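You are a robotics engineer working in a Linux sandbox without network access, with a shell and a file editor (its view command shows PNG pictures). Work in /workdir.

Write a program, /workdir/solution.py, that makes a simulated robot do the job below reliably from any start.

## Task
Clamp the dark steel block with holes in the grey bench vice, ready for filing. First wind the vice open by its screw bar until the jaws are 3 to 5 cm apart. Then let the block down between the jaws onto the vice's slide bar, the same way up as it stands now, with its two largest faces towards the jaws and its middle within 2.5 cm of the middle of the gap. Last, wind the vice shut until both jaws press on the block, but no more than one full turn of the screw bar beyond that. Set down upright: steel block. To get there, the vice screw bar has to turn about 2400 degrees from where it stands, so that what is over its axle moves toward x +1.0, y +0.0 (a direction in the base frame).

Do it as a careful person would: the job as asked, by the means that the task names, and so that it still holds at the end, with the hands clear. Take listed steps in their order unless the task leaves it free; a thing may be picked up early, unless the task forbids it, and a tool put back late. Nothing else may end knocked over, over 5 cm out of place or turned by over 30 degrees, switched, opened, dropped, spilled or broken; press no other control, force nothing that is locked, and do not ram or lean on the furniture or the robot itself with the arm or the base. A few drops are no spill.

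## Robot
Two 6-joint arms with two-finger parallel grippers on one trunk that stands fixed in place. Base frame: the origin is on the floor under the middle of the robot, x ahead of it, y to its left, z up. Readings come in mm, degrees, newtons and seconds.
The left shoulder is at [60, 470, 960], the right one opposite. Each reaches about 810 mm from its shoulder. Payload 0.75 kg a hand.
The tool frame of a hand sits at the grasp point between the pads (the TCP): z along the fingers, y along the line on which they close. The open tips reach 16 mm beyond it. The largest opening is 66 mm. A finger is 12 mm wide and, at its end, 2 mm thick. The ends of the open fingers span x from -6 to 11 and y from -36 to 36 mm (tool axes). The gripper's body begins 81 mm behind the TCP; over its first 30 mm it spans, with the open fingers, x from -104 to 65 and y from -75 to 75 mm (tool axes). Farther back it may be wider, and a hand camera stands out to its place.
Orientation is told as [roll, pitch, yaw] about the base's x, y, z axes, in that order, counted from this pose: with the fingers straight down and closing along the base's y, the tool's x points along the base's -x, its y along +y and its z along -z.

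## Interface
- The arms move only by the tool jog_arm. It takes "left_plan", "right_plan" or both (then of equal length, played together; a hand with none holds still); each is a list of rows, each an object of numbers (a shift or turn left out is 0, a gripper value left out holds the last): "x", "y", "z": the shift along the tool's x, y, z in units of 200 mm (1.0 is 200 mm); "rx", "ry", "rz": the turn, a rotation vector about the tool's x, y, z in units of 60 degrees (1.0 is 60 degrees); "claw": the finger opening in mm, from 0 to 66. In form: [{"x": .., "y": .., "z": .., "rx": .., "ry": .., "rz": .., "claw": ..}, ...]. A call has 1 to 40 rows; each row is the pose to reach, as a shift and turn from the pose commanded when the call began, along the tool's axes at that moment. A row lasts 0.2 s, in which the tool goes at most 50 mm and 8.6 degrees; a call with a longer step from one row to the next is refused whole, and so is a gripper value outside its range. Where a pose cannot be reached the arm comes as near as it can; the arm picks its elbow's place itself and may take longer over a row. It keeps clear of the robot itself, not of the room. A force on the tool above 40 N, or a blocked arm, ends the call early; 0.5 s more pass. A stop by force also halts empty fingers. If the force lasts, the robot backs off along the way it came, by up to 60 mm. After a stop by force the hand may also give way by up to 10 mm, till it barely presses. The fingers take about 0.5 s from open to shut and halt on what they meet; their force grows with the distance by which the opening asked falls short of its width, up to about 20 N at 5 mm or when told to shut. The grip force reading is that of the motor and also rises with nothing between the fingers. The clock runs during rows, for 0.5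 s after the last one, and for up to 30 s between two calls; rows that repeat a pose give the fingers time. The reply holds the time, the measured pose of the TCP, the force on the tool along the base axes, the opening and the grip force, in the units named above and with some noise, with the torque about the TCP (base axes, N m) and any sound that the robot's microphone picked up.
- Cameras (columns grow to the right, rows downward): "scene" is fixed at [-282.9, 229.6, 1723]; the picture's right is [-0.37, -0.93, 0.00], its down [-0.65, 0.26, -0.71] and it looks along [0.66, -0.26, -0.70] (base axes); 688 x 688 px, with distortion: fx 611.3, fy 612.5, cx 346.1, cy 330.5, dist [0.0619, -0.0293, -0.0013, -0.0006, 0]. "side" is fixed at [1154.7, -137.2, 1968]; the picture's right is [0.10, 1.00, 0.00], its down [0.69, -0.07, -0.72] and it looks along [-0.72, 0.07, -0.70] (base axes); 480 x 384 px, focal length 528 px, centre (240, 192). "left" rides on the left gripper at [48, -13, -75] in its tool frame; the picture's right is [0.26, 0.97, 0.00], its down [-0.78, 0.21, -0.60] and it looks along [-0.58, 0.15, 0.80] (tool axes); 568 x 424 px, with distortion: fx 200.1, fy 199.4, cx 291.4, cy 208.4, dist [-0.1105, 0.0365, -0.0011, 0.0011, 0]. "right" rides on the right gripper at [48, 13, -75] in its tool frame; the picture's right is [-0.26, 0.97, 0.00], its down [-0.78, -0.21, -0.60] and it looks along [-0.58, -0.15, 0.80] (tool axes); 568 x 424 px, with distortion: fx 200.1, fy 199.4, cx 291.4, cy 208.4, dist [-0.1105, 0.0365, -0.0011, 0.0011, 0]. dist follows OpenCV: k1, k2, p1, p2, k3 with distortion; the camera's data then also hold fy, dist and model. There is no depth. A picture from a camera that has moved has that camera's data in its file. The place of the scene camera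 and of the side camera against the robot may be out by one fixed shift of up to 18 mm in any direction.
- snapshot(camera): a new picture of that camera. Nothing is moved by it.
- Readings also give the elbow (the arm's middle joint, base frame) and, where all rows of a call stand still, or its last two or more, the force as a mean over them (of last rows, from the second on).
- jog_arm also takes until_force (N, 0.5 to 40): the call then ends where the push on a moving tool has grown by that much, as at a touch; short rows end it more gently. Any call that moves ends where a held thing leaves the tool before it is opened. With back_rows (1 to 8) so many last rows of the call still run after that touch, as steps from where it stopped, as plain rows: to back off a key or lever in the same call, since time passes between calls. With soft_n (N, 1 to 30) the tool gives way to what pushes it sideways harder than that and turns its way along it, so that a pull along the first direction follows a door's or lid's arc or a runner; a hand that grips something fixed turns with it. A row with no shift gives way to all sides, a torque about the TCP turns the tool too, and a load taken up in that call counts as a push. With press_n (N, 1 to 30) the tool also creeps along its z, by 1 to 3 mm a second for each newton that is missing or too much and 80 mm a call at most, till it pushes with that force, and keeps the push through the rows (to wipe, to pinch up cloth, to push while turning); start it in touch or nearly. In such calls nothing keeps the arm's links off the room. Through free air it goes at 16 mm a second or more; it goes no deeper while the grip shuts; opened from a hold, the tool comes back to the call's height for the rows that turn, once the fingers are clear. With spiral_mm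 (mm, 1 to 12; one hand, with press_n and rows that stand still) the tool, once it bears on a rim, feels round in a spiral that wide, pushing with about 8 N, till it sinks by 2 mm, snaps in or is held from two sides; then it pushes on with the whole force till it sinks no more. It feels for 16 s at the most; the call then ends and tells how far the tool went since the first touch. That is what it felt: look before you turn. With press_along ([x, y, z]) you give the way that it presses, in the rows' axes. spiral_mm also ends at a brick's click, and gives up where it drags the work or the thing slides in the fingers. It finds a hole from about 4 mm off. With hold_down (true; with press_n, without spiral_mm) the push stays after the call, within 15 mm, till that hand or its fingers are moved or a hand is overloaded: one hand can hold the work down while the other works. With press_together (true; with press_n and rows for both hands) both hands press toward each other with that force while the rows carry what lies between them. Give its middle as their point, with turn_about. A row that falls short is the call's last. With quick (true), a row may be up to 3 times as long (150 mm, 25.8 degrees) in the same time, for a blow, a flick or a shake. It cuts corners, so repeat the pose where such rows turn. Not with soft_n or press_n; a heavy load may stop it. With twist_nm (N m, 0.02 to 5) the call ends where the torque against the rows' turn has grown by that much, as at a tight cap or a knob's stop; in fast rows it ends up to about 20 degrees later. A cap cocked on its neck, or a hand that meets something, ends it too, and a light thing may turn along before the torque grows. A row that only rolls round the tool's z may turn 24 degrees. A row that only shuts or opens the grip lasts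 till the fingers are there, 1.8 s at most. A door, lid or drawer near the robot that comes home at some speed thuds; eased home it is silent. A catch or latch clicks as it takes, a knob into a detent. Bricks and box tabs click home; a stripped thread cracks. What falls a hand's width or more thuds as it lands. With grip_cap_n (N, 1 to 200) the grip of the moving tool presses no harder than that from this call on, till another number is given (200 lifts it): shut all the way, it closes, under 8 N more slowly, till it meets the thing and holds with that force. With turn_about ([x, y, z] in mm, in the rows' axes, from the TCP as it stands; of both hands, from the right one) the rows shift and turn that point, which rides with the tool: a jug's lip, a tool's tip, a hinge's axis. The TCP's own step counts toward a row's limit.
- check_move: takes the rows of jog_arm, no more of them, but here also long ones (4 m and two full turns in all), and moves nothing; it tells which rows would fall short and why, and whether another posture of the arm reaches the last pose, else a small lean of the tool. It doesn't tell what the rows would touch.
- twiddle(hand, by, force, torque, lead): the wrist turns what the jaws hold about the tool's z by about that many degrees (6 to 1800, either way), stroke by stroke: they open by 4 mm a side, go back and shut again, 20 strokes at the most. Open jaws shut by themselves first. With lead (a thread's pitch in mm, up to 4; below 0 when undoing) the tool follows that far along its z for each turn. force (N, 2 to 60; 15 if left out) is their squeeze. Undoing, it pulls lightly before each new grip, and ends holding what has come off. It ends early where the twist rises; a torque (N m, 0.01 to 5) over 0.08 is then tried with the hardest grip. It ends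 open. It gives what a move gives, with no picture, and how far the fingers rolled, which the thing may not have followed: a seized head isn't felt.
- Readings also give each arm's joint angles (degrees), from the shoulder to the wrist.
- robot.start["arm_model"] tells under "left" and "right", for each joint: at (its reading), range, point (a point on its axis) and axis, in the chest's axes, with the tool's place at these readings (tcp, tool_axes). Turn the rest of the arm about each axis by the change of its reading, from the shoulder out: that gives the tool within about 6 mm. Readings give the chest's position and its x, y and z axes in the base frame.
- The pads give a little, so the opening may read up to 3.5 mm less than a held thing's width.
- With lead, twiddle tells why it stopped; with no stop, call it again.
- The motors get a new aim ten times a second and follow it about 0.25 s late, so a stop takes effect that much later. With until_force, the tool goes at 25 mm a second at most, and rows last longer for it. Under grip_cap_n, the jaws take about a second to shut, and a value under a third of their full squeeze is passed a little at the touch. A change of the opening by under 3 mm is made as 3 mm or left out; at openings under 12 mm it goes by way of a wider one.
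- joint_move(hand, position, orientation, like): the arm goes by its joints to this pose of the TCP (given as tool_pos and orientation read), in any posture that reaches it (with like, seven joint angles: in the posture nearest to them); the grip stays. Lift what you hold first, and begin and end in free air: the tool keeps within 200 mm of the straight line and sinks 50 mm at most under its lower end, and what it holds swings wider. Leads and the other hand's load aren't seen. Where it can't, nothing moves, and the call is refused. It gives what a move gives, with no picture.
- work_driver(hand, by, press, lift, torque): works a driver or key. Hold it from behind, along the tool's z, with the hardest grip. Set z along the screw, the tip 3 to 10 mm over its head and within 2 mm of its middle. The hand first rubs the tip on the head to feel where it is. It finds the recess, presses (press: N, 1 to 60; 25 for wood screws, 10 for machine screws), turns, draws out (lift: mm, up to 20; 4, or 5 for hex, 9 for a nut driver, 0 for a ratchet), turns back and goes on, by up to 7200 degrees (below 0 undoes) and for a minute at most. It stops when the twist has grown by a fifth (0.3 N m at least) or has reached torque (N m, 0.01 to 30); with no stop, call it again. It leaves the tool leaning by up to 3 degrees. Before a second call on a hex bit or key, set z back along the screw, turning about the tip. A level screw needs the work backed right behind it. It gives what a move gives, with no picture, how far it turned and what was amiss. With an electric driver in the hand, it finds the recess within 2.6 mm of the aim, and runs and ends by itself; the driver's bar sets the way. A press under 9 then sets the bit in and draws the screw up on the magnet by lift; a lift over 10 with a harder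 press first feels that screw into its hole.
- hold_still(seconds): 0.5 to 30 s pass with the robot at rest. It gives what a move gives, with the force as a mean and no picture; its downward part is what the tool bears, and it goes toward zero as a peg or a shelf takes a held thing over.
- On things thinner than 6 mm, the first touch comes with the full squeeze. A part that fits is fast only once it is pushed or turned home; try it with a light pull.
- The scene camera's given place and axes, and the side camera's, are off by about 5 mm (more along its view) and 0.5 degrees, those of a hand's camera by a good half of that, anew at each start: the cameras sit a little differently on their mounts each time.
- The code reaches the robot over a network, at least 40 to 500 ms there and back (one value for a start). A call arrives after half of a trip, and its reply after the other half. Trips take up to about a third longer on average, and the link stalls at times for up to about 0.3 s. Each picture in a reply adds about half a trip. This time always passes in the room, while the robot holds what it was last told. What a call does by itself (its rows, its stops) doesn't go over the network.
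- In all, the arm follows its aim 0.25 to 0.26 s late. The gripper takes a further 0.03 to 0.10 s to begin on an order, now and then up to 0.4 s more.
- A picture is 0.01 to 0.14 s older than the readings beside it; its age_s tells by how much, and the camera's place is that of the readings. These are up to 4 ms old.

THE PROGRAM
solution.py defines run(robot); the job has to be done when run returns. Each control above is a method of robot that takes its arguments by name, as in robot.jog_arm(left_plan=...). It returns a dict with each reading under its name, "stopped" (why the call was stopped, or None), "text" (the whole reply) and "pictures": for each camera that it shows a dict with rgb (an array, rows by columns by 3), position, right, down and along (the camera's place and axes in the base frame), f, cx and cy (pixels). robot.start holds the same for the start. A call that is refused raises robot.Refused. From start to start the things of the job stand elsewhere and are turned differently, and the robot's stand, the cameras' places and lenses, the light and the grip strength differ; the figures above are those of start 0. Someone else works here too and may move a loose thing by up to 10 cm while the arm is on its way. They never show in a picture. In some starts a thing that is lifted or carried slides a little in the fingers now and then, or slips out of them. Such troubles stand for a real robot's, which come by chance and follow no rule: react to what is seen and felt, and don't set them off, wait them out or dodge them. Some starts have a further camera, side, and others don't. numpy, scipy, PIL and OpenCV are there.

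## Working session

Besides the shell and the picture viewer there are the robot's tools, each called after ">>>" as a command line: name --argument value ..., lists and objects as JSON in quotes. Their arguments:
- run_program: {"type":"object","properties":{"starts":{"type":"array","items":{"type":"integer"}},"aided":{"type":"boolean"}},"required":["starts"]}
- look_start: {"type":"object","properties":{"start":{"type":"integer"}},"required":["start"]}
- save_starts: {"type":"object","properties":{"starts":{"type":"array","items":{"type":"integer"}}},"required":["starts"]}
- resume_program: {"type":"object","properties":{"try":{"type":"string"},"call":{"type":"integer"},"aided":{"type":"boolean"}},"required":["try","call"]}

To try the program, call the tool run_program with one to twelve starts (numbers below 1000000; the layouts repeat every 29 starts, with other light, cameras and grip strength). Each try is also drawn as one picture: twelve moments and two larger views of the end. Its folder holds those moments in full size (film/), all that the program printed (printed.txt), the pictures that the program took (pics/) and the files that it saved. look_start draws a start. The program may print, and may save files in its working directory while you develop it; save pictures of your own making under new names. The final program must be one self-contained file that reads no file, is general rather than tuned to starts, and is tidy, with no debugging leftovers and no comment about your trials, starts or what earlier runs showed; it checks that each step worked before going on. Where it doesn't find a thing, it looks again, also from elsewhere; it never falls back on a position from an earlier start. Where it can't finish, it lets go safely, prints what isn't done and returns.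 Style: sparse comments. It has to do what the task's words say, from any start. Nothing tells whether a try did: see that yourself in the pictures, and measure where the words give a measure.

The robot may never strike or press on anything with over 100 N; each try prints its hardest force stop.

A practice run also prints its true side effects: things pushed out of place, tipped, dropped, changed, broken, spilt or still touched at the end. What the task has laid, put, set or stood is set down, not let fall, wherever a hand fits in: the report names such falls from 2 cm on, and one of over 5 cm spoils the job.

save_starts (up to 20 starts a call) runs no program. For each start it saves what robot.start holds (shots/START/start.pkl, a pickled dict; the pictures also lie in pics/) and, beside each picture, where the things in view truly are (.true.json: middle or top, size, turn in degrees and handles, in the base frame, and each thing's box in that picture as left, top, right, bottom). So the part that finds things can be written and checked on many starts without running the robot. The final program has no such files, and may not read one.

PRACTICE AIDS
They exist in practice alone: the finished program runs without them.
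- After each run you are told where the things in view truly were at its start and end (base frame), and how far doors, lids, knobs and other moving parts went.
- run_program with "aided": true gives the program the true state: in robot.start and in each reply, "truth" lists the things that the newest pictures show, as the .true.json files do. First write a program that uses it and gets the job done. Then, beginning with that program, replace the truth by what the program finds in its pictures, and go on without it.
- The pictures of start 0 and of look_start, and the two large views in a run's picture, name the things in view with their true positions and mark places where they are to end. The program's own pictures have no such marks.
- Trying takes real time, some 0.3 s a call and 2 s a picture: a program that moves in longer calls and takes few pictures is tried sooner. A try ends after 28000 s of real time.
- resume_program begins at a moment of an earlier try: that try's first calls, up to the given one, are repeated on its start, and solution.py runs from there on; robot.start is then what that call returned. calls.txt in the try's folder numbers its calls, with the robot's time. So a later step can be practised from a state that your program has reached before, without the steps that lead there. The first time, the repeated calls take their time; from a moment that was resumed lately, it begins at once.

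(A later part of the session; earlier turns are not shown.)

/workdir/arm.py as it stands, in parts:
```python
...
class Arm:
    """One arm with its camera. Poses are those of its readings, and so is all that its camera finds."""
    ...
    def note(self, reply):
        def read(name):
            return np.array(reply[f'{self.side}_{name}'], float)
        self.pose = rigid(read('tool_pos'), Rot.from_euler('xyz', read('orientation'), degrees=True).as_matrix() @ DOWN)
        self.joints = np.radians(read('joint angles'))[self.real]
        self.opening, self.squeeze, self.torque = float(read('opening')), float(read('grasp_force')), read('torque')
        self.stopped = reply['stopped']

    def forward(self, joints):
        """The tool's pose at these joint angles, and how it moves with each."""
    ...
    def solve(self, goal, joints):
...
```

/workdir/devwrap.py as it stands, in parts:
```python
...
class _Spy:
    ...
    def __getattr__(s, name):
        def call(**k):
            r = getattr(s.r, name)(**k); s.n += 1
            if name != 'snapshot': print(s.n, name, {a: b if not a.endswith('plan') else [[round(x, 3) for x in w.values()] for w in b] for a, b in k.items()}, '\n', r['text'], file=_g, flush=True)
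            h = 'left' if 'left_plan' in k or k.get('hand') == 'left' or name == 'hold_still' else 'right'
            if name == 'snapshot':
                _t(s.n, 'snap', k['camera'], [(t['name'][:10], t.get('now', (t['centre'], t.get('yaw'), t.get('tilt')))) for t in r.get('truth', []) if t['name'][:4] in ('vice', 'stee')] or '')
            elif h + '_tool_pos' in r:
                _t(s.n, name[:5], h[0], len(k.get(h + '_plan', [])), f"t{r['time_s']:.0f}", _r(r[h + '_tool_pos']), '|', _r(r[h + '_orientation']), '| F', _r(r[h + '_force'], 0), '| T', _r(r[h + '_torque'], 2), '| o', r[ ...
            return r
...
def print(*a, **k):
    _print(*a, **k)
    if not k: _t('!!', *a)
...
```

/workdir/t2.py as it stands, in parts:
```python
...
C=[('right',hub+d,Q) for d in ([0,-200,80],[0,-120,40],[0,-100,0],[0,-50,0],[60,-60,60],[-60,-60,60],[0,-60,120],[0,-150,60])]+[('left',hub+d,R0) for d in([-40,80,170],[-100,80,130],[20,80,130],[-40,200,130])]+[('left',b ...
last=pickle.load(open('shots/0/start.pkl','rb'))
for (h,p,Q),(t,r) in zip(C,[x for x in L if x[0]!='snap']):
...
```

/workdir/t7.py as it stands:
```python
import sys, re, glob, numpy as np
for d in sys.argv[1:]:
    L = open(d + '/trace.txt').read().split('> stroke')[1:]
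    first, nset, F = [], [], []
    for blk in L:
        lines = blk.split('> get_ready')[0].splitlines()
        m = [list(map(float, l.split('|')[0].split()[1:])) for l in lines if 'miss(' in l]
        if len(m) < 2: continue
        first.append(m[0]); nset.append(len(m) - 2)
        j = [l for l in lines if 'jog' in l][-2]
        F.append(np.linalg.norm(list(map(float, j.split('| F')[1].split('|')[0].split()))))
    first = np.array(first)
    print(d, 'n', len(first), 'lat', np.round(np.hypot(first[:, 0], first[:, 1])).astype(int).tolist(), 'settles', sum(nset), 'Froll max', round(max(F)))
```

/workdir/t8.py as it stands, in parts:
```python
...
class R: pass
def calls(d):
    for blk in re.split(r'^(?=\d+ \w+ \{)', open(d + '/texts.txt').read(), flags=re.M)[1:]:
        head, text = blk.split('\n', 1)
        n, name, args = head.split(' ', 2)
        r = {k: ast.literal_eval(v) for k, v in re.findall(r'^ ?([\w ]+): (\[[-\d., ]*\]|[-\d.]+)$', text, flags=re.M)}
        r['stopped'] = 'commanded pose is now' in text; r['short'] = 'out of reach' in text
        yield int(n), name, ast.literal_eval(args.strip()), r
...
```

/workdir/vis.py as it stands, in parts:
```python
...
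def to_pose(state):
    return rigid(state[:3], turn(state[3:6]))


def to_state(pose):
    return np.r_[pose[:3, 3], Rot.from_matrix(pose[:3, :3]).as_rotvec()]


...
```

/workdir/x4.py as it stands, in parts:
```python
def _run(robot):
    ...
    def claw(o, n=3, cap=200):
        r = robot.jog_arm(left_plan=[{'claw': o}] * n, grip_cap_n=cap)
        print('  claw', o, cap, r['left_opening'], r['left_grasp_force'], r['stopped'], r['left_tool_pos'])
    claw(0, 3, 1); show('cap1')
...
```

```bash
cd /workdir/runs; sed -n '/> pick/,$p' 018_start19/trace.txt | head -75 | sed -E "s/\[\('vice screw', [0-9.]+\), //; s/, \('vice jaw.*//" | cut -c1-200
```

```text
> pick
> find 916.3 4 0.6
131 snap scene ('steel setu', ([525.0, 203.0, 905.0], 0.0, 0))
  fit027 block q=0.64 at 528.3 184.3 913.5 | -0.1 0.1 -0.1 |   d -1.7 -1.7 -2.8 | -0.1 0.1 -0.1 | 
  fit028 block q=0.59 at 543.9 181.8 933.3 | -0.3 -0.7 -0.3 |   d -14.1 -0.2 17.0 | -0.3 -0.7 -0.3 | 
> plan_grasp
     slant 28.0 depth 15.0 room -5.6
132 jog_a l 14 t267 526.8 188.0 1094.4 | 0.2 -27.1 0.0 | F -20 14 -11 | T 0.25 0.35 0.13 | o 66.1 0.2  
     miss(tool) 1.4 3.7 4.1 | -0.2 0.9 -0.1
> sight_block 18 4 0.6
133 snap left ('steel setu', ([525.0, 203.0, 905.0], 0.0, 0))
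  fit029 block q=0.91 at 534.4 200.3 910.8 | -0.5 -2.0 1.5 |   d 6.1 16.0 -2.8 | -0.5 -2.0 1.6 | 
> plan_grasp
     slant 28.0 depth 15.0 room -5.0
134 jog_a l 6 t270 531.5 195.5 1004.4 | -0.6 -29.9 1.5 | F 19 -15 4 | T 0.14 0.36 0.11 | o 42.0 0.1  
     miss(tool) 0.7 -5.0 1.2 | 0.1 0.1 0.2
> sight_block 5 1.5
135 snap left ('steel setu', ([525.0, 203.0, 905.0], 0.0, 0))
  fit030 block q=0.83 at 530.8 196.7 907.4 | -0.3 -3.4 -0.0 |   d -3.6 -3.6 -3.3 | 0.2 -1.4 -1.5 | 
> plan_grasp
     slant 28.0 depth 15.0 room -8.3
136 jog_a l 4 t272 526.2 196.3 969.7 | -0.3 -31.2 0.2 | F 18 -12 2 | T 0.17 0.39 0.18 | o 42.0 0.0  
     miss(tool) 0.1 -0.6 -1.6 | -0.0 0.2 -0.1
> sight_block 3 1.5
137 snap left ('steel setu', ([525.0, 203.0, 905.0], 0.0, 0))
  fit031 block q=0.73 at 528.7 195.0 907.4 | 0.6 -3.1 -0.8 |   d -2.1 -1.8 -0.0 | 0.8 0.3 -0.7 | 
138 jog_a l 5 t275 524.2 195.5 935.9 | 0.5 -31.5 -1.1 | F 4 -2 7 | T 0.19 0.36 0.23 | o 42.0 0.1  
     miss(tool) -1.0 0.8 -3.5 | 0.2 -0.4 -0.0
> sight_block 2 1 0.5
139 snap left ('steel setu', ([525.0, 203.0, 905.0], 0.0, 0))
  fit032 block q=0.59 at 526.4 193.5 908.4 | 0.8 -3.6 -1.2 |   d -2.3 -1.5 0.9 | 0.3 -0.5 -0.4 | 
140 jog_a l 2 t277 521.4 192.9 932.7 | 1.0 -31.8 -1.4 | F 5 -1 5 | T -0.36 -0.11 -0.13 | o 42.0 0.1  
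     miss(tool) 1.4 -0.3 -0.2 | -0.1 -0.2 -0.3
141 jog_a l 3 t279 521.1 192.6 932.0 | 1.2 -31.6 -1.7 | F -3 3 4 | T -0.05 -0.23 0.06 | o 25.2 33.1  
142 jog_a l 5 t280 519.7 192.8 943.2 | 2.0 -30.1 -2.1 | F -0 0 -16 | T -0.13 -0.30 -0.19 | o 25.2 33.0  
     miss(tool) 8.4 -0.1 11.0 | -0.6 1.5 0.4
> sight_held
143 snap left ('steel setu', ([523.0, 203.0, 917.0], 0.0, 2))
  fit033 block q=0.63 at 524.4 193.6 919.7 | 1.3 -1.2 -1.1 |   d -0.5 -0.0 0.3 | -0.3 1.1 0.0 | 
     held 8.2 0.5 22.4 | 0.0 29.0 0.0
> carry
144 jog_a l 14 t285 445.3 71.2 1102.1 | -0.8 -33.3 2.9 | F -17 26 -20 | T -0.27 -0.12 -0.21 | o 25.2 33.5  
     miss(tool) -2.5 4.2 -6.3 | 0.3 -0.5 -0.4
> sight_held
145 snap left ('steel setu', ([450.0, 78.0, 1074.0], 1.0, 1))
  fit034 block q=0.66 at 451.0 71.5 1078.8 | -1.2 -4.4 2.3 |   d -0.0 -0.2 0.1 | -0.7 -0.1 -0.2 | 
     held 8.1 0.3 22.3 | 0.0 28.9 0.0
  fit035 vice q=0.87 at 460.8 37.9 932.2 | -0.5 -3.5 1.1 | 46.0 2759.5  d -1.1 -7.7 -4.7 | -0.3 0.2 -1.2 | -0.0 0.0
     block-seat -0.0 55.6 106.4 | -0.1 -0.9 1.4
146 jog_a l 8 t289 414.6 14.0 1072.4 | -0.3 -32.2 1.6 | F 7 -14 5 | T 0.38 0.07 0.22 | o 25.2 33.2 stopped in row 8 (left hand): the force on the tool passed its limit at 40 N (the readings are from a
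!! Trouble: stopped in row 8 (left hand): the force on the tool passed its limit at 40 N (the readings are from after the stop); the commanded pose is now the measured one
> stand_clear
> put_back
147 jog_a l 20 t291 396.3 13.0 1069.5 | 1.3 -31.1 0.8 | F -6 10 -5 | T 0.35 0.06 0.25 | o 25.2 33.1 stopped in row 4 (left hand): the force on the tool passed its limit at 40 N (the readings are from 
!! Trouble in letting go: stopped in row 4 (left hand): the force on the tool passed its limit at 40 N (the readings are from after the stop); the commanded pose is now the measured one
> load_vice
> seated 20 30
> sight_gap
148 jog_a l 8 t293 278.5 22.2 1098.6 | 0.6 -10.4 1.2 | F 10 -21 8 | T -0.32 -0.27 -0.05 | o 66.1 0.2  heard: thud, thud, thud
     miss(tool) -1.7 -1.9 4.0 | -0.6 -0.4 -0.1
149 snap left ('steel setu', ([317.0, -753.0, 13.0], 87.0, 90))
  fit036 vice q=0.72 at 461.1 45.3 938.0 | -0.3 -3.9 2.3 | 46.0 2759.5  d 0.3 7.5 5.8 | 0.2 -0.3 1.2 | -0.0 0.0
     block-seat -177.8 7.3 108.8 | 1.2 22.4 -0.8
  fit037 block q=0.23 at 461.5 12.3 979.9 | 1.6 -3.3 3.9 |   d 2.3 -10.2 1.2 | 1.8 0.5 1.6 | 
     fit-seat 1.9 -10.3 1.0 | 1.9 0.5 1.6
!! seated False travel 45.99
> pick
> find 917.4 4 0.6
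150 snap scene ('steel setu', ([317.0, -753.0, 13.0], 87.0, 90))
  fit038 block q=0.28 at 345.2 17.4 916.7 | 0.3 -0.5 -13.0 |   d -0.8 -0.6 -0.7 | 0.3 -0.5 7.0 | 
  fit039 block q=0.30 at 384.6 -83.4 931.2 | -1.8 0.1 -4.4 |   d -5.4 -5.4 13.8 | -1.8 0.1 5.6 | 
151 snap side ('steel setu', ([317.0, -753.0, 13.0], 87.0, 90))
  fit040 block q=0.34 at 405.9 -63.5 916.8 | 0.0 -0.1 -17.4 |   d -0.1 -1.5 -0.6 | 0.0 -0.1 2.6 | 
  fit041 block q=0.28 at 434.0 -46.9 915.4 | 1.1 -0.4 7.9 |   d 0.0 -4.9 -2.0 | 1.1 -0.4 7.9 | 
152 jog_a l 15 t315 367.4 331.7 1139.8 | -1.4 -0.1 0.1 | F 1 -2 -7 | T 0.05 -0.17 0.07 | o 66.1 0.2  
```

```bash
cd /workdir/runs; grep -n -B16 -A14 -m1 'Trouble' 018_start41/trace.txt | sed -E "s/, \('vice jaw.*//" | cut -c1-200; grep -E 'fit.* vice ' 018_start41/trace.txt | awk '{printf "%s ", $3}'
```

```text
504-     bar 1417.5 travel 23.62
505-> stroke -90
506-218 jog_a r 4 t416 378.9 2.0 915.3 | -87.1 24.5 -177.2 | F -8 -10 6 | T 0.21 -0.07 0.34 | o 65.9 0.1  
507-     miss(tool) -0.5 -3.9 -0.1 | 0.4 0.4 -0.2
508-219 jog_a r 3 t418 380.1 2.1 912.6 | -86.6 24.2 -177.3 | F -5 -7 5 | T -0.21 -0.03 -0.02 | o 29.2 33.2  
509-220 jog_a r 19 t424 383.8 2.7 911.8 | 82.0 68.1 -6.3 | F -4 -5 5 | T -0.29 0.41 0.05 | o 29.7 33.5  
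510-221 jog_a r 4 t425 385.8 -39.1 910.2 | 80.3 69.1 -7.2 | F 10 9 -10 | T -0.34 -0.01 -0.30 | o 65.6 0.0  
511-     miss(tool) -3.1 -0.2 -1.5 | 0.2 -0.3 1.0
512-> get_ready
513-> sight_bar 3 1
514-222 snap right [('vice screw', 1374.8), ('steel setu', ([402.0, 84.0, 967.0], 0.0, 0))
515-  fit056 vice q=0.36 at 379.0 103.4 906.2 | -3.3 -2.3 1.9 | 22.2 1327.9  d -0.6 -1.2 -1.0 | -0.2 -0.5 0.0 | 0.0 -2.1
516-223 snap right [('vice screw', 1374.8), ('steel setu', ([402.0, 84.0, 967.0], 0.0, 0))
517-  fit057 vice q=0.37 at 379.1 103.3 906.2 | -3.3 -2.2 1.8 | 22.2 1327.3  d -0.5 -1.2 -0.9 | -0.2 -0.3 -0.1 | 0.0 -2.8
518-224 snap right [('vice screw', 1374.8), ('steel setu', ([402.0, 84.0, 967.0], 0.0, 0))
519-  fit058 vice q=0.36 at 379.1 103.4 906.2 | -3.3 -2.3 1.8 | 22.2 1328.0  d -0.5 -1.1 -1.0 | -0.2 -0.4 -0.1 | 0.0 -2.0
520:!! Trouble: the vice is not where it was expected
521-> stand_clear
522-225 jog_a r 5 t431 388.6 -106.2 917.3 | 81.2 68.8 -6.4 | F 11 6 -10 | T -0.35 0.04 -0.32 | o 65.6 0.1  
523-     miss(tool) -0.1 1.7 1.0 | 0.0 -0.0 -0.3
524-> clamp
525-> face_screw
526-226 jog_a r 6 t433 385.4 -76.1 931.9 | 36.8 86.6 -51.1 | F 0 -2 -8 | T 0.26 -0.03 0.33 | o 65.6 0.0  
527-     miss(tool) 1.8 0.6 0.4 | 0.2 0.4 -0.2
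528-> sight_bar 7 1.5
529-227 snap right [('vice screw', 1374.8), ('steel setu', ([402.0, 84.0, 967.0], 0.0, 0))
530-  fit059 vice q=0.41 at 379.2 105.4 903.6 | -2.6 -1.9 1.6 | 22.2 1330.8  d -0.4 0.9 -3.6 | 0.5 -0.1 -0.2 | 0.0 0.8
531-     bar 1375.4 travel 22.92
532-> wind_to 23.6
533-> get_ready 1.0
534-228 jog_a r 2 t436 385.8 -75.1 933.5 | -83.1 66.9 -171.9 | F 11 4 -11 | T 0.28 0.01 0.26 | o 65.6 0.0  
q=0.76 q=0.51 q=0.57 q=0.56 q=0.55 q=0.56 q=0.55 q=0.54 q=0.55 q=0.54 q=0.54 q=0.57 q=0.51 q=0.53 q=0.54 q=0.55 q=0.56 q=0.55 q=0.55 q=0.56 q=0.63 q=0.76 q=0.69 q=0.64 q=0.56 q=0.54 q=0.74 q=0.61 q=0.62 q=0.58 q=0.58 q=0.58 q=0.56 q=0.54 q=0.53 q=0.53 q=0.53 q=0.54 q=0.36 q=0.37 q=0.36 q=0.41 q=0.60 q=0.57 q=0.38 q=0.38 q=0.38 q=0.39 q=0.40 q=0.61 q=0.55 q=0.37 q=0.37 q=0.37 q=0.40 q=0.41 q=0.61 q=0.57 q=0.35 q=0.37 q=0.36 q=0.40 q=0.40 q=0.60 q=0.57 q=0.36 q=0.35 q=0.36 
```

View /workdir/runs/018_start19/film.png

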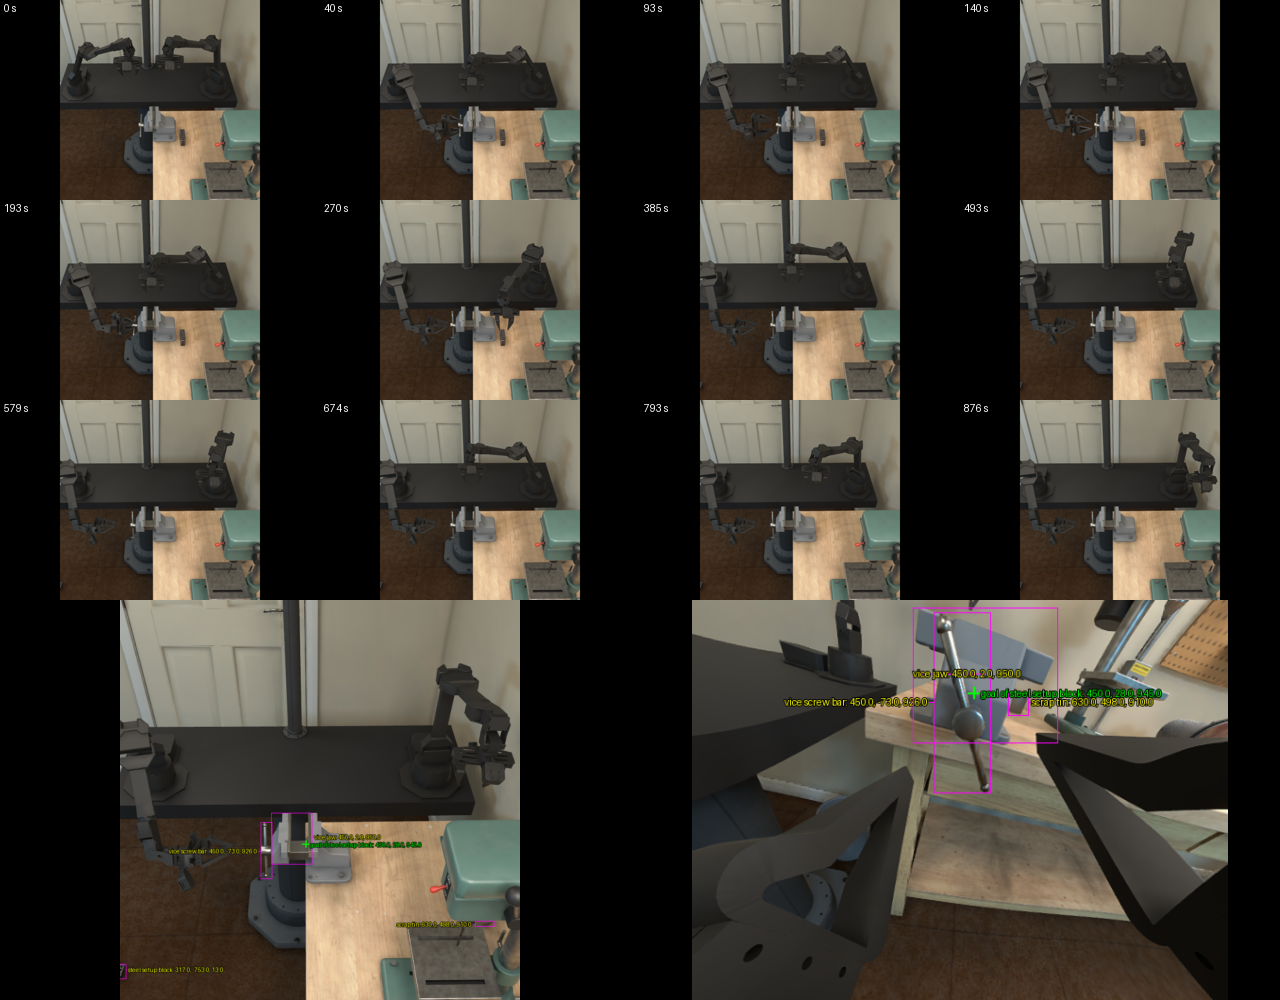

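```bash
cd /workdir; cat > t10.py <<'E'
from t8 import *
import glob
r = R(); r.start = pickle.load(open('shots/0/start.pkl', 'rb')); arm = Arm(r, 'left')
D = []
for d in sorted(glob.glob('runs/01[38]_start*')):
    q0 = None
    for n, name, a, rep in calls(d):
        if 'left_plan' not in a: continue
        arm.note(rep); q = arm.joints
        if q0 is not None and not rep['stopped']:
            pl = np.array([p[:6] for p in a['left_plan']]) * np.repeat([200, np.radians(60)], 3)
            if len(pl) >= 4:
                J = arm.forward(q)[1]
                step = inv(to_pose(pl[-3])) @ to_pose(pl[-1]); v = to_state(step)
                dq = np.linalg.solve(J, np.r_[arm.pose[:3, :3] @ v[:3], arm.pose[:3, :3] @ v[3:]])
                D.append((d, q, np.degrees(dq), np.array(rep['left_force']), 24 < rep['left_opening'] < 26 and rep['left_grasp_force'] > 15, J, arm.pose))
        q0 = q
pickle.dump(D, open('v/F.pkl', 'wb'))
for k in (3, 6):
    A, b = [], []
    for d, q, dq, F, held, J, pose in D:
        if (abs(dq[:3]) < .15).any(): continue
        M = np.linalg.pinv(J[:3, :k].T / 1000)
        s = np.sign(dq[:k])
        A.append(np.c_[M * s, (M * s)[:, :3] * held, M[:, 1:3], np.array([0, 0, -1.]) * held]); b.append(F)
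    A, b = np.vstack(A), np.concatenate(b)
    x = np.linalg.lstsq(A, b, rcond=None)[0]
    print(k, len(b) // 3, x, 'rms', (A @ x - b).std())
sh, el, wr = arm.pivots[[1, 2, 4]]
L = norm(el - sh) + norm(wr - el)
rows = [(norm(F), L - norm((pose @ inv(arm.rest) @ np.r_[wr, 1])[:3] - sh), held, np.sign(dq[:3]), d[-11:]) for d, q, dq, F, held, J, pose in D]
for x in sorted(rows, key=lambda x: -x[0])[:45]: print(f'{x[0]:.0f} margin {x[1]:.0f}', *x[2:])
E
python t10.py
```

```text
3 132 [-0.26 -3.   -2.69 -0.62 -2.3   0.08  1.13 -0.12 16.05] rms 6.3280992527698485
6 132 [  -0.34   -3.16   -8.36   -0.14   -2.04 -350.61   -0.64   -7.06   -1.32    0.91    0.2    19.99] rms 6.43455936720936
38 margin 16 True [ 1.  1. -1.] 018_start40
37 margin 18 True [ 1.  1. -1.] 018_start41
37 margin 26 True [ 1.  1. -1.] 018_start35
37 margin 29 True [ 1.  1. -1.] 013_start19
36 margin 29 True [ 1.  1. -1.] 018_start19
36 margin 18 True [ 1.  1. -1.] 018_start42
36 margin 24 True [ 1.  1. -1.] 018_start41
36 margin 15 False [ 1.  1. -1.] 018_start19
36 margin 19 True [ 1.  1. -1.] 018_start30
36 margin 25 True [ 1.  1. -1.] 018_start37
35 margin 18 True [ 1.  1. -1.] /018_start7
35 margin 17 True [ 1.  1. -1.] 013_start16
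35 margin 24 True [ 1.  1. -1.] 018_start39
35 margin 18 True [ 1.  1. -1.] /013_start7
35 margin 20 True [ 1.  1. -1.] 018_start30
35 margin 22 True [ 1.  1. -1.] /013_start5
34 margin 26 True [ 1.  1. -1.] 018_start40
34 margin 16 False [ 1.  1. -1.] 018_start19
34 margin 23 True [ 1.  1. -1.] /018_start7
34 margin 16 False [ 1.  1. -1.] 018_start19
34 margin 22 True [ 1.  1. -1.] /013_start7
34 margin 16 False [ 1.  1. -1.] 018_start19
34 margin 19 True [ 1.  1. -1.] /013_start5
34 margin 18 False [ 1. -1. -1.] /013_start2
33 margin 16 False [ 1. -1.  1.] 013_start19
33 margin 30 True [ 1.  1. -1.] 018_start42
32 margin 17 False [ 1.  1. -1.] 018_start40
32 margin 29 False [-1.  1. -1.] 018_start35
32 margin 34 False [ 1. -1.  1.] 018_start37
32 margin 29 False [ 1. -1.  1.] /013_start7
32 margin 30 False [ 1. -1.  1.] /018_start7
31 margin 18 True [ 1.  1. -1.] 018_start33
31 margin 17 False [ 1. -1. -1.] 018_start40
31 margin 23 True [ 1.  1. -1.] 018_start33
31 margin 50 True [-1. -1.  1.] 018_start35
31 margin 31 False [ 1. -1.  1.] /013_start5
31 margin 27 True [ 1.  1. -1.] 013_start16
31 margin 26 False [ 1. -1.  1.] 018_start41
31 margin 45 True [ 1.  1. -1.] 018_start35
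31 margin 43 True [ 1.  1. -1.] 018_start39
31 margin 29 False [-1.  1. -1.] 018_start39
31 margin 15 False [ 1. -1. -1.] 018_start30
30 margin 28 True [ 1.  1. -1.] 013_start20
30 margin 47 True [-1. -1.  1.] 018_start39
30 margin 34 False [-1.  1. -1.] 018_start37
```

```bash
cd /workdir/runs; sed -n '/> pick/,/> carry/p' 013_start20/trace.txt | sed -E "s/\[\('vice screw', [0-9.]+\), //; s/, \('vice jaw.*//" | cut -c1-150; grep -h slant 018_start*/trace.txt | awk 'NR%3==0'; cd ..; python - <<'E'
import json, glob
for s in range(29):
    t = json.load(open(glob.glob(f'shots/{s}/pics/*scene.true.json')[0]))
    t = t if isinstance(t, list) else t['things']
    g = lambda n: [x for x in t if n in x['name']][0]['centre']
    try: print(s, g('jaw')[:2], g('block')[:2], 'rel', g('block')[0] - g('jaw')[0], g('block')[1] - g('jaw')[1])
    except Exception as e: print(s, e)
E
ls runs/018_start19/pics | sed -n '1,200p' | grep -E '^13[0-9].*png|^14[0-9].*png'; ls runs/013_start20/pics | grep left.png | tr '\n' ' '
```

```text
> pick
> find 907.2 4 0.6
136 snap scene ('steel setu', ([383.0, 251.0, 905.0], 0.0, 0))
  fit027 block q=0.76 at 385.5 235.6 905.9 | 0.4 0.7 -0.2 |   d -0.5 1.6 -1.3 | 0.4 0.7 -0.2 | 
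  fit028 block q=0.77 at 368.8 238.7 887.3 | -0.0 1.0 0.2 |   d 10.8 0.7 -19.9 | -0.0 1.0 0.2 | 
> plan_grasp
     slant 0.0
137 jog_a l 9 t241 373.6 238.0 1060.6 | -0.1 0.5 0.4 | F 14 -11 7 | T 0.32 0.27 0.00 | o 66.1 0.0  
     miss(tool) 0.2 -0.7 1.7 | 0.1 0.5 -0.2
> sight_block 18 4 0.6
138 snap left ('steel setu', ([383.0, 251.0, 905.0], 0.0, 0))
  fit029 block q=0.78 at 388.7 253.3 904.1 | -0.6 -1.7 2.2 |   d 20.0 14.6 16.8 | -0.6 -1.7 2.0 | 
> plan_grasp
     slant 0.0
139 jog_a l 6 t244 393.7 252.9 992.8 | -0.8 -1.9 1.7 | F 0 -2 7 | T 0.11 0.38 0.03 | o 46.1 0.1  
     miss(tool) -0.5 -0.8 -3.5 | 0.1 -0.2 0.5
> sight_block 5 1.5
140 snap left ('steel setu', ([383.0, 251.0, 905.0], 0.0, 0))
  fit030 block q=0.83 at 387.6 250.9 902.9 | -0.7 -2.2 2.0 |   d -1.1 -2.4 -1.2 | -0.1 -0.4 -0.2 | 
141 jog_a l 4 t246 391.0 250.1 954.1 | -0.5 -2.1 2.1 | F 1 0 6 | T 0.17 0.38 0.02 | o 46.1 0.0  
     miss(tool) 1.0 -1.1 -0.0 | -0.2 0.1 -0.1
> sight_block 3 1.5
142 snap left ('steel setu', ([383.0, 251.0, 905.0], 0.0, 0))
  fit031 block q=0.83 at 386.4 249.9 902.9 | -0.4 -2.6 1.5 |   d -1.2 -1.0 -0.0 | 0.3 -0.5 -0.5 | 
143 jog_a l 5 t248 392.1 251.5 920.6 | -0.6 -3.1 1.1 | F 1 1 10 | T -0.12 0.48 0.01 | o 45.5 0.0  
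     miss(tool) -1.6 1.3 -2.5 | 0.2 -0.5 0.4
> sight_block 2 1 0.5
144 snap left ('steel setu', ([383.0, 251.0, 905.0], 0.0, 0))
  fit032 block q=0.76 at 385.6 249.5 903.0 | 0.1 -2.4 1.3 |   d -0.8 -0.5 0.2 | 0.5 0.2 -0.3 | 
145 jog_a l 2 t250 391.9 252.3 919.9 | 0.3 -3.0 1.4 | F -11 13 4 | T -0.71 -0.18 -0.15 | o 45.2 0.0  
     miss(tool) -2.1 2.7 -1.6 | -0.3 -0.6 -0.1
146 jog_a l 2 t251 391.7 251.8 919.6 | 0.2 -2.6 1.6 | F -9 14 5 | T -0.69 -0.34 -0.20 | o 44.5 0.1  
     miss(tool) -1.9 2.2 -1.3 | -0.2 -0.2 -0.3
147 jog_a l 2 t252 391.8 251.3 919.2 | -0.1 -2.5 1.4 | F 6 6 17 | T -0.55 0.52 -0.21 | o 44.3 0.0  
     miss(tool) -2.0 1.7 -0.9 | 0.1 -0.1 -0.1
148 jog_a l 2 t253 391.8 251.6 919.0 | 0.1 -2.7 1.5 | F 9 8 19 | T -0.91 0.78 -0.14 | o 44.3 0.1  
     miss(tool) -2.0 2.0 -0.7 | -0.1 -0.3 -0.2
149 jog_a l 3 t254 386.9 245.1 915.7 | -0.1 -2.2 1.1 | F 6 1 14 | T 0.40 0.57 -0.02 | o 25.0 32.8  
150 jog_a l 5 t256 382.1 242.6 928.4 | 0.6 -0.2 0.9 | F 3 -1 -14 | T -0.14 -0.44 0.01 | o 25.0 32.6  
     miss(tool) 5.3 -2.4 12.1 | -0.7 2.0 0.2
> sight_held
151 snap left ('steel setu', ([376.0, 244.0, 919.0], -1.0, 2))
  fit033 block q=0.70 at 377.7 244.5 916.4 | 4.9 0.3 0.8 |   d -2.6 -2.5 0.4 | 4.3 0.7 -0.3 | 
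     held 4.3 1.9 12.2 | 0.0 0.5 0.0
> carry
     slant 28.0 depth 15.0 room -8.3
     slant 4.0 depth 25.0 room 138.5
     slant 0.0 depth 25.0 room 52.6
     slant 14.0 depth 25.0 room 44.3
     slant 0.0 depth 25.0 room 56.6
     slant 4.0 depth 25.0 room 140.8
     slant 0.0 depth 25.0 room 36.2
     slant 0.0 depth 25.0 room 107.8
     slant 20.0 depth 25.0 room 122.1
     slant 2.0 depth 25.0 room 49.1
     slant 20.0 depth 25.0 room 87.0
     slant 2.0 depth 25.0 room 7.5
0 [350.0, 98.0] [397.0, 337.0] rel 47.0 239.0
1 [400.0, 98.0] [465.0, 436.0] rel 65.0 338.0
2 [400.0, 48.0] [437.0, 361.0] rel 37.0 313.0
3 [350.0, 148.0] [388.0, 395.0] rel 38.0 247.0
4 [450.0, 98.0] [516.0, 327.0] rel 66.0 229.0
5 [400.0, 98.0] [416.0, 333.0] rel 16.0 235.0
6 [400.0, 148.0] [419.0, 373.0] rel 19.0 225.0
7 [400.0, 98.0] [463.0, 254.0] rel 63.0 156.0
8 [400.0, 98.0] [424.0, 445.0] rel 24.0 347.0
9 [400.0, 148.0] [457.0, 340.0] rel 57.0 192.0
10 [350.0, 98.0] [407.0, 405.0] rel 57.0 307.0
11 [400.0, 48.0] [437.0, 363.0] rel 37.0 315.0
12 [400.0, 98.0] [448.0, 301.0] rel 48.0 203.0
13 [400.0, 48.0] [479.0, 320.0] rel 79.0 272.0
14 [400.0, 98.0] [435.0, 357.0] rel 35.0 259.0
15 [350.0, 98.0] [425.0, 371.0] rel 75.0 273.0
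16 [450.0, 48.0] [487.0, 331.0] rel 37.0 283.0
17 [400.0, 98.0] [454.0, 405.0] rel 54.0 307.0
18 [450.0, 98.0] [484.0, 342.0] rel 34.0 244.0
19 [450.0, 48.0] [525.0, 203.0] rel 75.0 155.0
20 [350.0, 98.0] [383.0, 251.0] rel 33.0 153.0
21 [400.0, 48.0] [458.0, 376.0] rel 58.0 328.0
22 [400.0, 48.0] [473.0, 265.0] rel 73.0 217.0
23 [400.0, 148.0] [477.0, 338.0] rel 77.0 190.0
24 [400.0, 148.0] [476.0, 337.0] rel 76.0 189.0
25 [400.0, 48.0] [421.0, 219.0] rel 21.0 171.0
26 [450.0, 98.0] [467.0, 409.0] rel 17.0 311.0
27 [400.0, 98.0] [472.0, 364.0] rel 72.0 266.0
28 [350.0, 98.0] [393.0, 273.0] rel 43.0 175.0
134_right.png
142_right.png
000_left.png 004_left.png 165_left.png 168_left.png 171_left.png 173_left.png 175_left.png 182_left.png 185_left.png 187_left.png 190_left.png 192_left.png 197_left.png 202_left.png 287_left.png 
```

```bash
cd /workdir/runs; grep -A9 '> stroke -90' 018_start41/trace.txt | grep -E 'jog_a r (19|[0-9]+ t).*o 2[0-9]|snap' | sed -E "s/, \('steel.*//" | cut -c1-170; for s in 7 30 32 33 35 37 38 39 40 42; do echo $s; grep -A11 '> stroke -90' 018_start$s/trace.txt | grep -E 'jog_a r 19|snap' | sed -E "s/, \('steel.*//; s/.*\| F/F/" | cut -c1-110; done; cd ..; python t7.py runs/018_start*
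```

```text
219 jog_a r 3 t418 380.1 2.1 912.6 | -86.6 24.2 -177.3 | F -5 -7 5 | T -0.21 -0.03 -0.02 | o 29.2 33.2  
220 jog_a r 19 t424 383.8 2.7 911.8 | 82.0 68.1 -6.3 | F -4 -5 5 | T -0.29 0.41 0.05 | o 29.7 33.5  
222 snap right [('vice screw', 1374.8)
237 jog_a r 3 t450 380.8 3.6 912.9 | -86.4 26.1 -177.0 | F -8 -7 4 | T 0.13 -0.10 -0.31 | o 29.2 32.9  
238 jog_a r 19 t456 383.7 4.2 911.6 | 82.4 66.7 -6.0 | F -1 -2 3 | T 0.08 0.62 0.29 | o 29.7 32.7  
240 snap right [('vice screw', 1374.9)
256 jog_a r 3 t482 380.5 2.2 912.7 | -86.5 26.2 -176.9 | F -6 -7 5 | T -0.19 -0.06 -0.07 | o 29.2 32.9  
257 jog_a r 19 t488 383.5 3.4 912.2 | 81.8 67.1 -6.3 | F 1 -4 2 | T 0.32 0.77 0.62 | o 29.7 32.6  
259 snap right [('vice screw', 1374.8)
275 jog_a r 3 t515 380.9 4.4 912.8 | -86.6 25.9 -176.9 | F -4 -6 3 | T -0.11 -0.09 0.04 | o 29.2 32.8  
276 jog_a r 19 t521 383.7 4.2 910.9 | 82.6 67.2 -6.0 | F 2 -1 2 | T -0.10 0.74 0.04 | o 29.7 32.8  
278 snap right [('vice screw', 1374.8)
294 jog_a r 3 t547 380.1 3.3 912.5 | -86.8 26.2 -176.8 | F -8 -8 4 | T -0.12 0.14 -0.24 | o 29.2 33.1  
295 jog_a r 19 t553 383.7 4.2 910.9 | 82.7 67.3 -5.7 | F -2 -2 5 | T -0.52 0.75 -0.35 | o 29.7 32.6  
297 snap right [('vice screw', 1374.5)
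7
F -8 -10 4 | T 0.34 0.63 0.18 | o 29.6 27.3  
228 snap right [('vice screw', 1376.0)
230 snap right [('vice screw', 1376.0)
F -4 -3 0 | T 0.17 -0.08 0.21 | o 29.6 26.7 stopped in row 13 (right hand): the torque grew by the amount aske
30
F 2 2 1 | T 0.32 0.83 0.56 | o 29.8 33.6  
221 snap right [('vice screw', 1374.5)
223 snap right [('vice screw', 1374.5)
F 2 1 -1 | T 0.07 -0.25 0.43 | o 29.5 32.9 stopped in row 13 (right hand): the torque grew by the amount asked
32
F -4 -7 4 | T 0.36 0.72 0.58 | o 29.9 25.2  
229 snap right [('vice screw', 1375.4)
231 snap right [('vice screw', 1375.4)
F -2 -2 0 | T -0.34 -0.07 -0.20 | o 28.1 22.8 stopped in row 9 (right hand): the torque grew by the amount ask
33
F 2 -0 5 | T -0.38 0.72 -0.13 | o 31.0 22.0  
228 snap right [('vice screw', 1374.7)
230 snap right [('vice screw', 1374.7)
35
F -2 -3 2 | T -0.16 0.62 -0.04 | o 29.8 33.0  
222 snap right [('vice screw', 1375.5)
224 snap right [('vice screw', 1375.5)
F -2 -2 1 | T -0.22 -0.11 -0.13 | o 29.7 32.6 stopped in row 14 (right hand): the torque grew by the amount as
37
F 0 -3 3 | T -0.44 0.06 -0.14 | o 28.1 33.4 stopped in row 17 (right hand): the torque grew by the amount aske
228 snap right [('vice screw', 1372.4)
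230 snap right [('vice screw', 1372.4)
38
F -5 -8 3 | T -0.23 0.74 -0.16 | o 29.6 27.0  
223 snap right [('vice screw', 1376.1)
225 snap right [('vice screw', 1376.1)
F -2 -3 2 | T -0.27 0.07 -0.17 | o 29.9 26.9 stopped in row 13 (right hand): the torque grew by the amount ask
39
F -2 -5 4 | T 0.43 0.79 0.68 | o 29.8 32.9  
221 snap right [('vice screw', 1374.5)
223 snap right [('vice screw', 1374.5)
F 0 -1 1 | T -0.35 0.13 -0.29 | o 29.9 32.8 stopped in row 12 (right hand): the torque grew by the amount aske
40
F 0 0 2 | T -0.43 -0.03 -0.20 | o 28.1 30.6 stopped in row 17 (right hand): the torque grew by the amount aske
225 snap right [('vice screw', 1372.1)
227 snap right [('vice screw', 1372.1)
F 1 0 2 | T -0.39 0.06 -0.19 | o 28.1 27.2 stopped in row 8 (right hand): the torque grew by the amount asked;
42
F -2 -2 -0 | T -0.35 -0.13 -0.22 | o 27.6 28.4 stopped in row 17 (right hand): the torque grew by the amount a
223 snap right [('vice screw', 1372.1)
225 snap right [('vice screw', 1372.1)
F -0 -1 -2 | T -0.18 -0.23 -0.07 | o 28.7 26.6 stopped in row 9 (right hand): the torque grew by the amount as
runs/018_start19 n 17 lat [1, 3, 5, 2, 2, 3, 3, 3, 3, 2, 4, 2, 2, 1, 3, 5, 1] settles 3 Froll max 22
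runs/018_start30 n 27 lat [2, 5, 3, 4, 3, 4, 4, 3, 4, 2, 2, 3, 2, 4, 3, 3, 3, 1, 1, 3, 4, 3, 1, 4, 2, 3, 3] settles 1 Froll max 25
runs/018_start32 n 28 lat [2, 3, 2, 2, 3, 4, 6, 3, 4, 2, 1, 3, 2, 4, 2, 3, 2, 3, 0, 1, 3, 2, 1, 2, 2, 1, 2, 7] settles 1 Froll max 22
runs/018_start33 n 27 lat [2, 4, 4, 3, 3, 3, 2, 3, 5, 3, 3, 4, 3, 4, 3, 3, 3, 1, 5, 3, 5, 4, 5, 5, 5, 5, 5] settles 7 Froll max 14
runs/018_start35 n 27 lat [1, 2, 3, 3, 5, 3, 1, 3, 6, 3, 3, 4, 1, 3, 1, 3, 4, 2, 3, 5, 5, 3, 5, 3, 4, 4, 4] settles 2 Froll max 18
runs/018_start37 n 27 lat [1, 3, 4, 3, 2, 3, 4, 6, 2, 2, 3, 3, 3, 4, 2, 3, 1, 1, 4, 3, 3, 4, 4, 4, 4, 5, 5] settles 6 Froll max 24
runs/018_start38 n 28 lat [0, 2, 0, 2, 0, 2, 3, 1, 0, 1, 1, 1, 1, 1, 1, 1, 2, 2, 1, 2, 3, 3, 2, 2, 1, 2, 0, 2] settles 0 Froll max 21
runs/018_start39 n 27 lat [1, 1, 2, 2, 1, 1, 1, 2, 1, 1, 0, 1, 2, 2, 1, 3, 1, 3, 1, 2, 2, 2, 2, 2, 2, 1, 2] settles 0 Froll max 23
runs/018_start40 n 28 lat [1, 1, 1, 2, 2, 2, 4, 1, 1, 2, 1, 1, 1, 2, 1, 1, 3, 1, 0, 1, 1, 1, 2, 2, 2, 2, 3, 4] settles 0 Froll max 24
runs/018_start41 n 35 lat [0, 1, 3, 3, 2, 3, 2, 4, 1, 3, 2, 3, 4, 2, 3, 2, 2, 1, 2, 2, 4, 1, 2, 3, 3, 0, 4, 2, 5, 2, 4, 1, 4, 2, 3] settles 1 Froll max 24
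runs/018_start42 n 28 lat [1, 1, 1, 1, 2, 2, 1, 1, 3, 2, 4, 1, 2, 2, 1, 4, 2, 1, 2, 1, 2, 2, 1, 1, 1, 1, 1, 1] settles 0 Froll max 25
runs/018_start7 n 28 lat [2, 2, 2, 4, 4, 4, 3, 3, 3, 2, 3, 1, 3, 2, 3, 2, 2, 2, 1, 3, 3, 2, 1, 1, 2, 2, 2, 3] settles 0 Froll max 24
```

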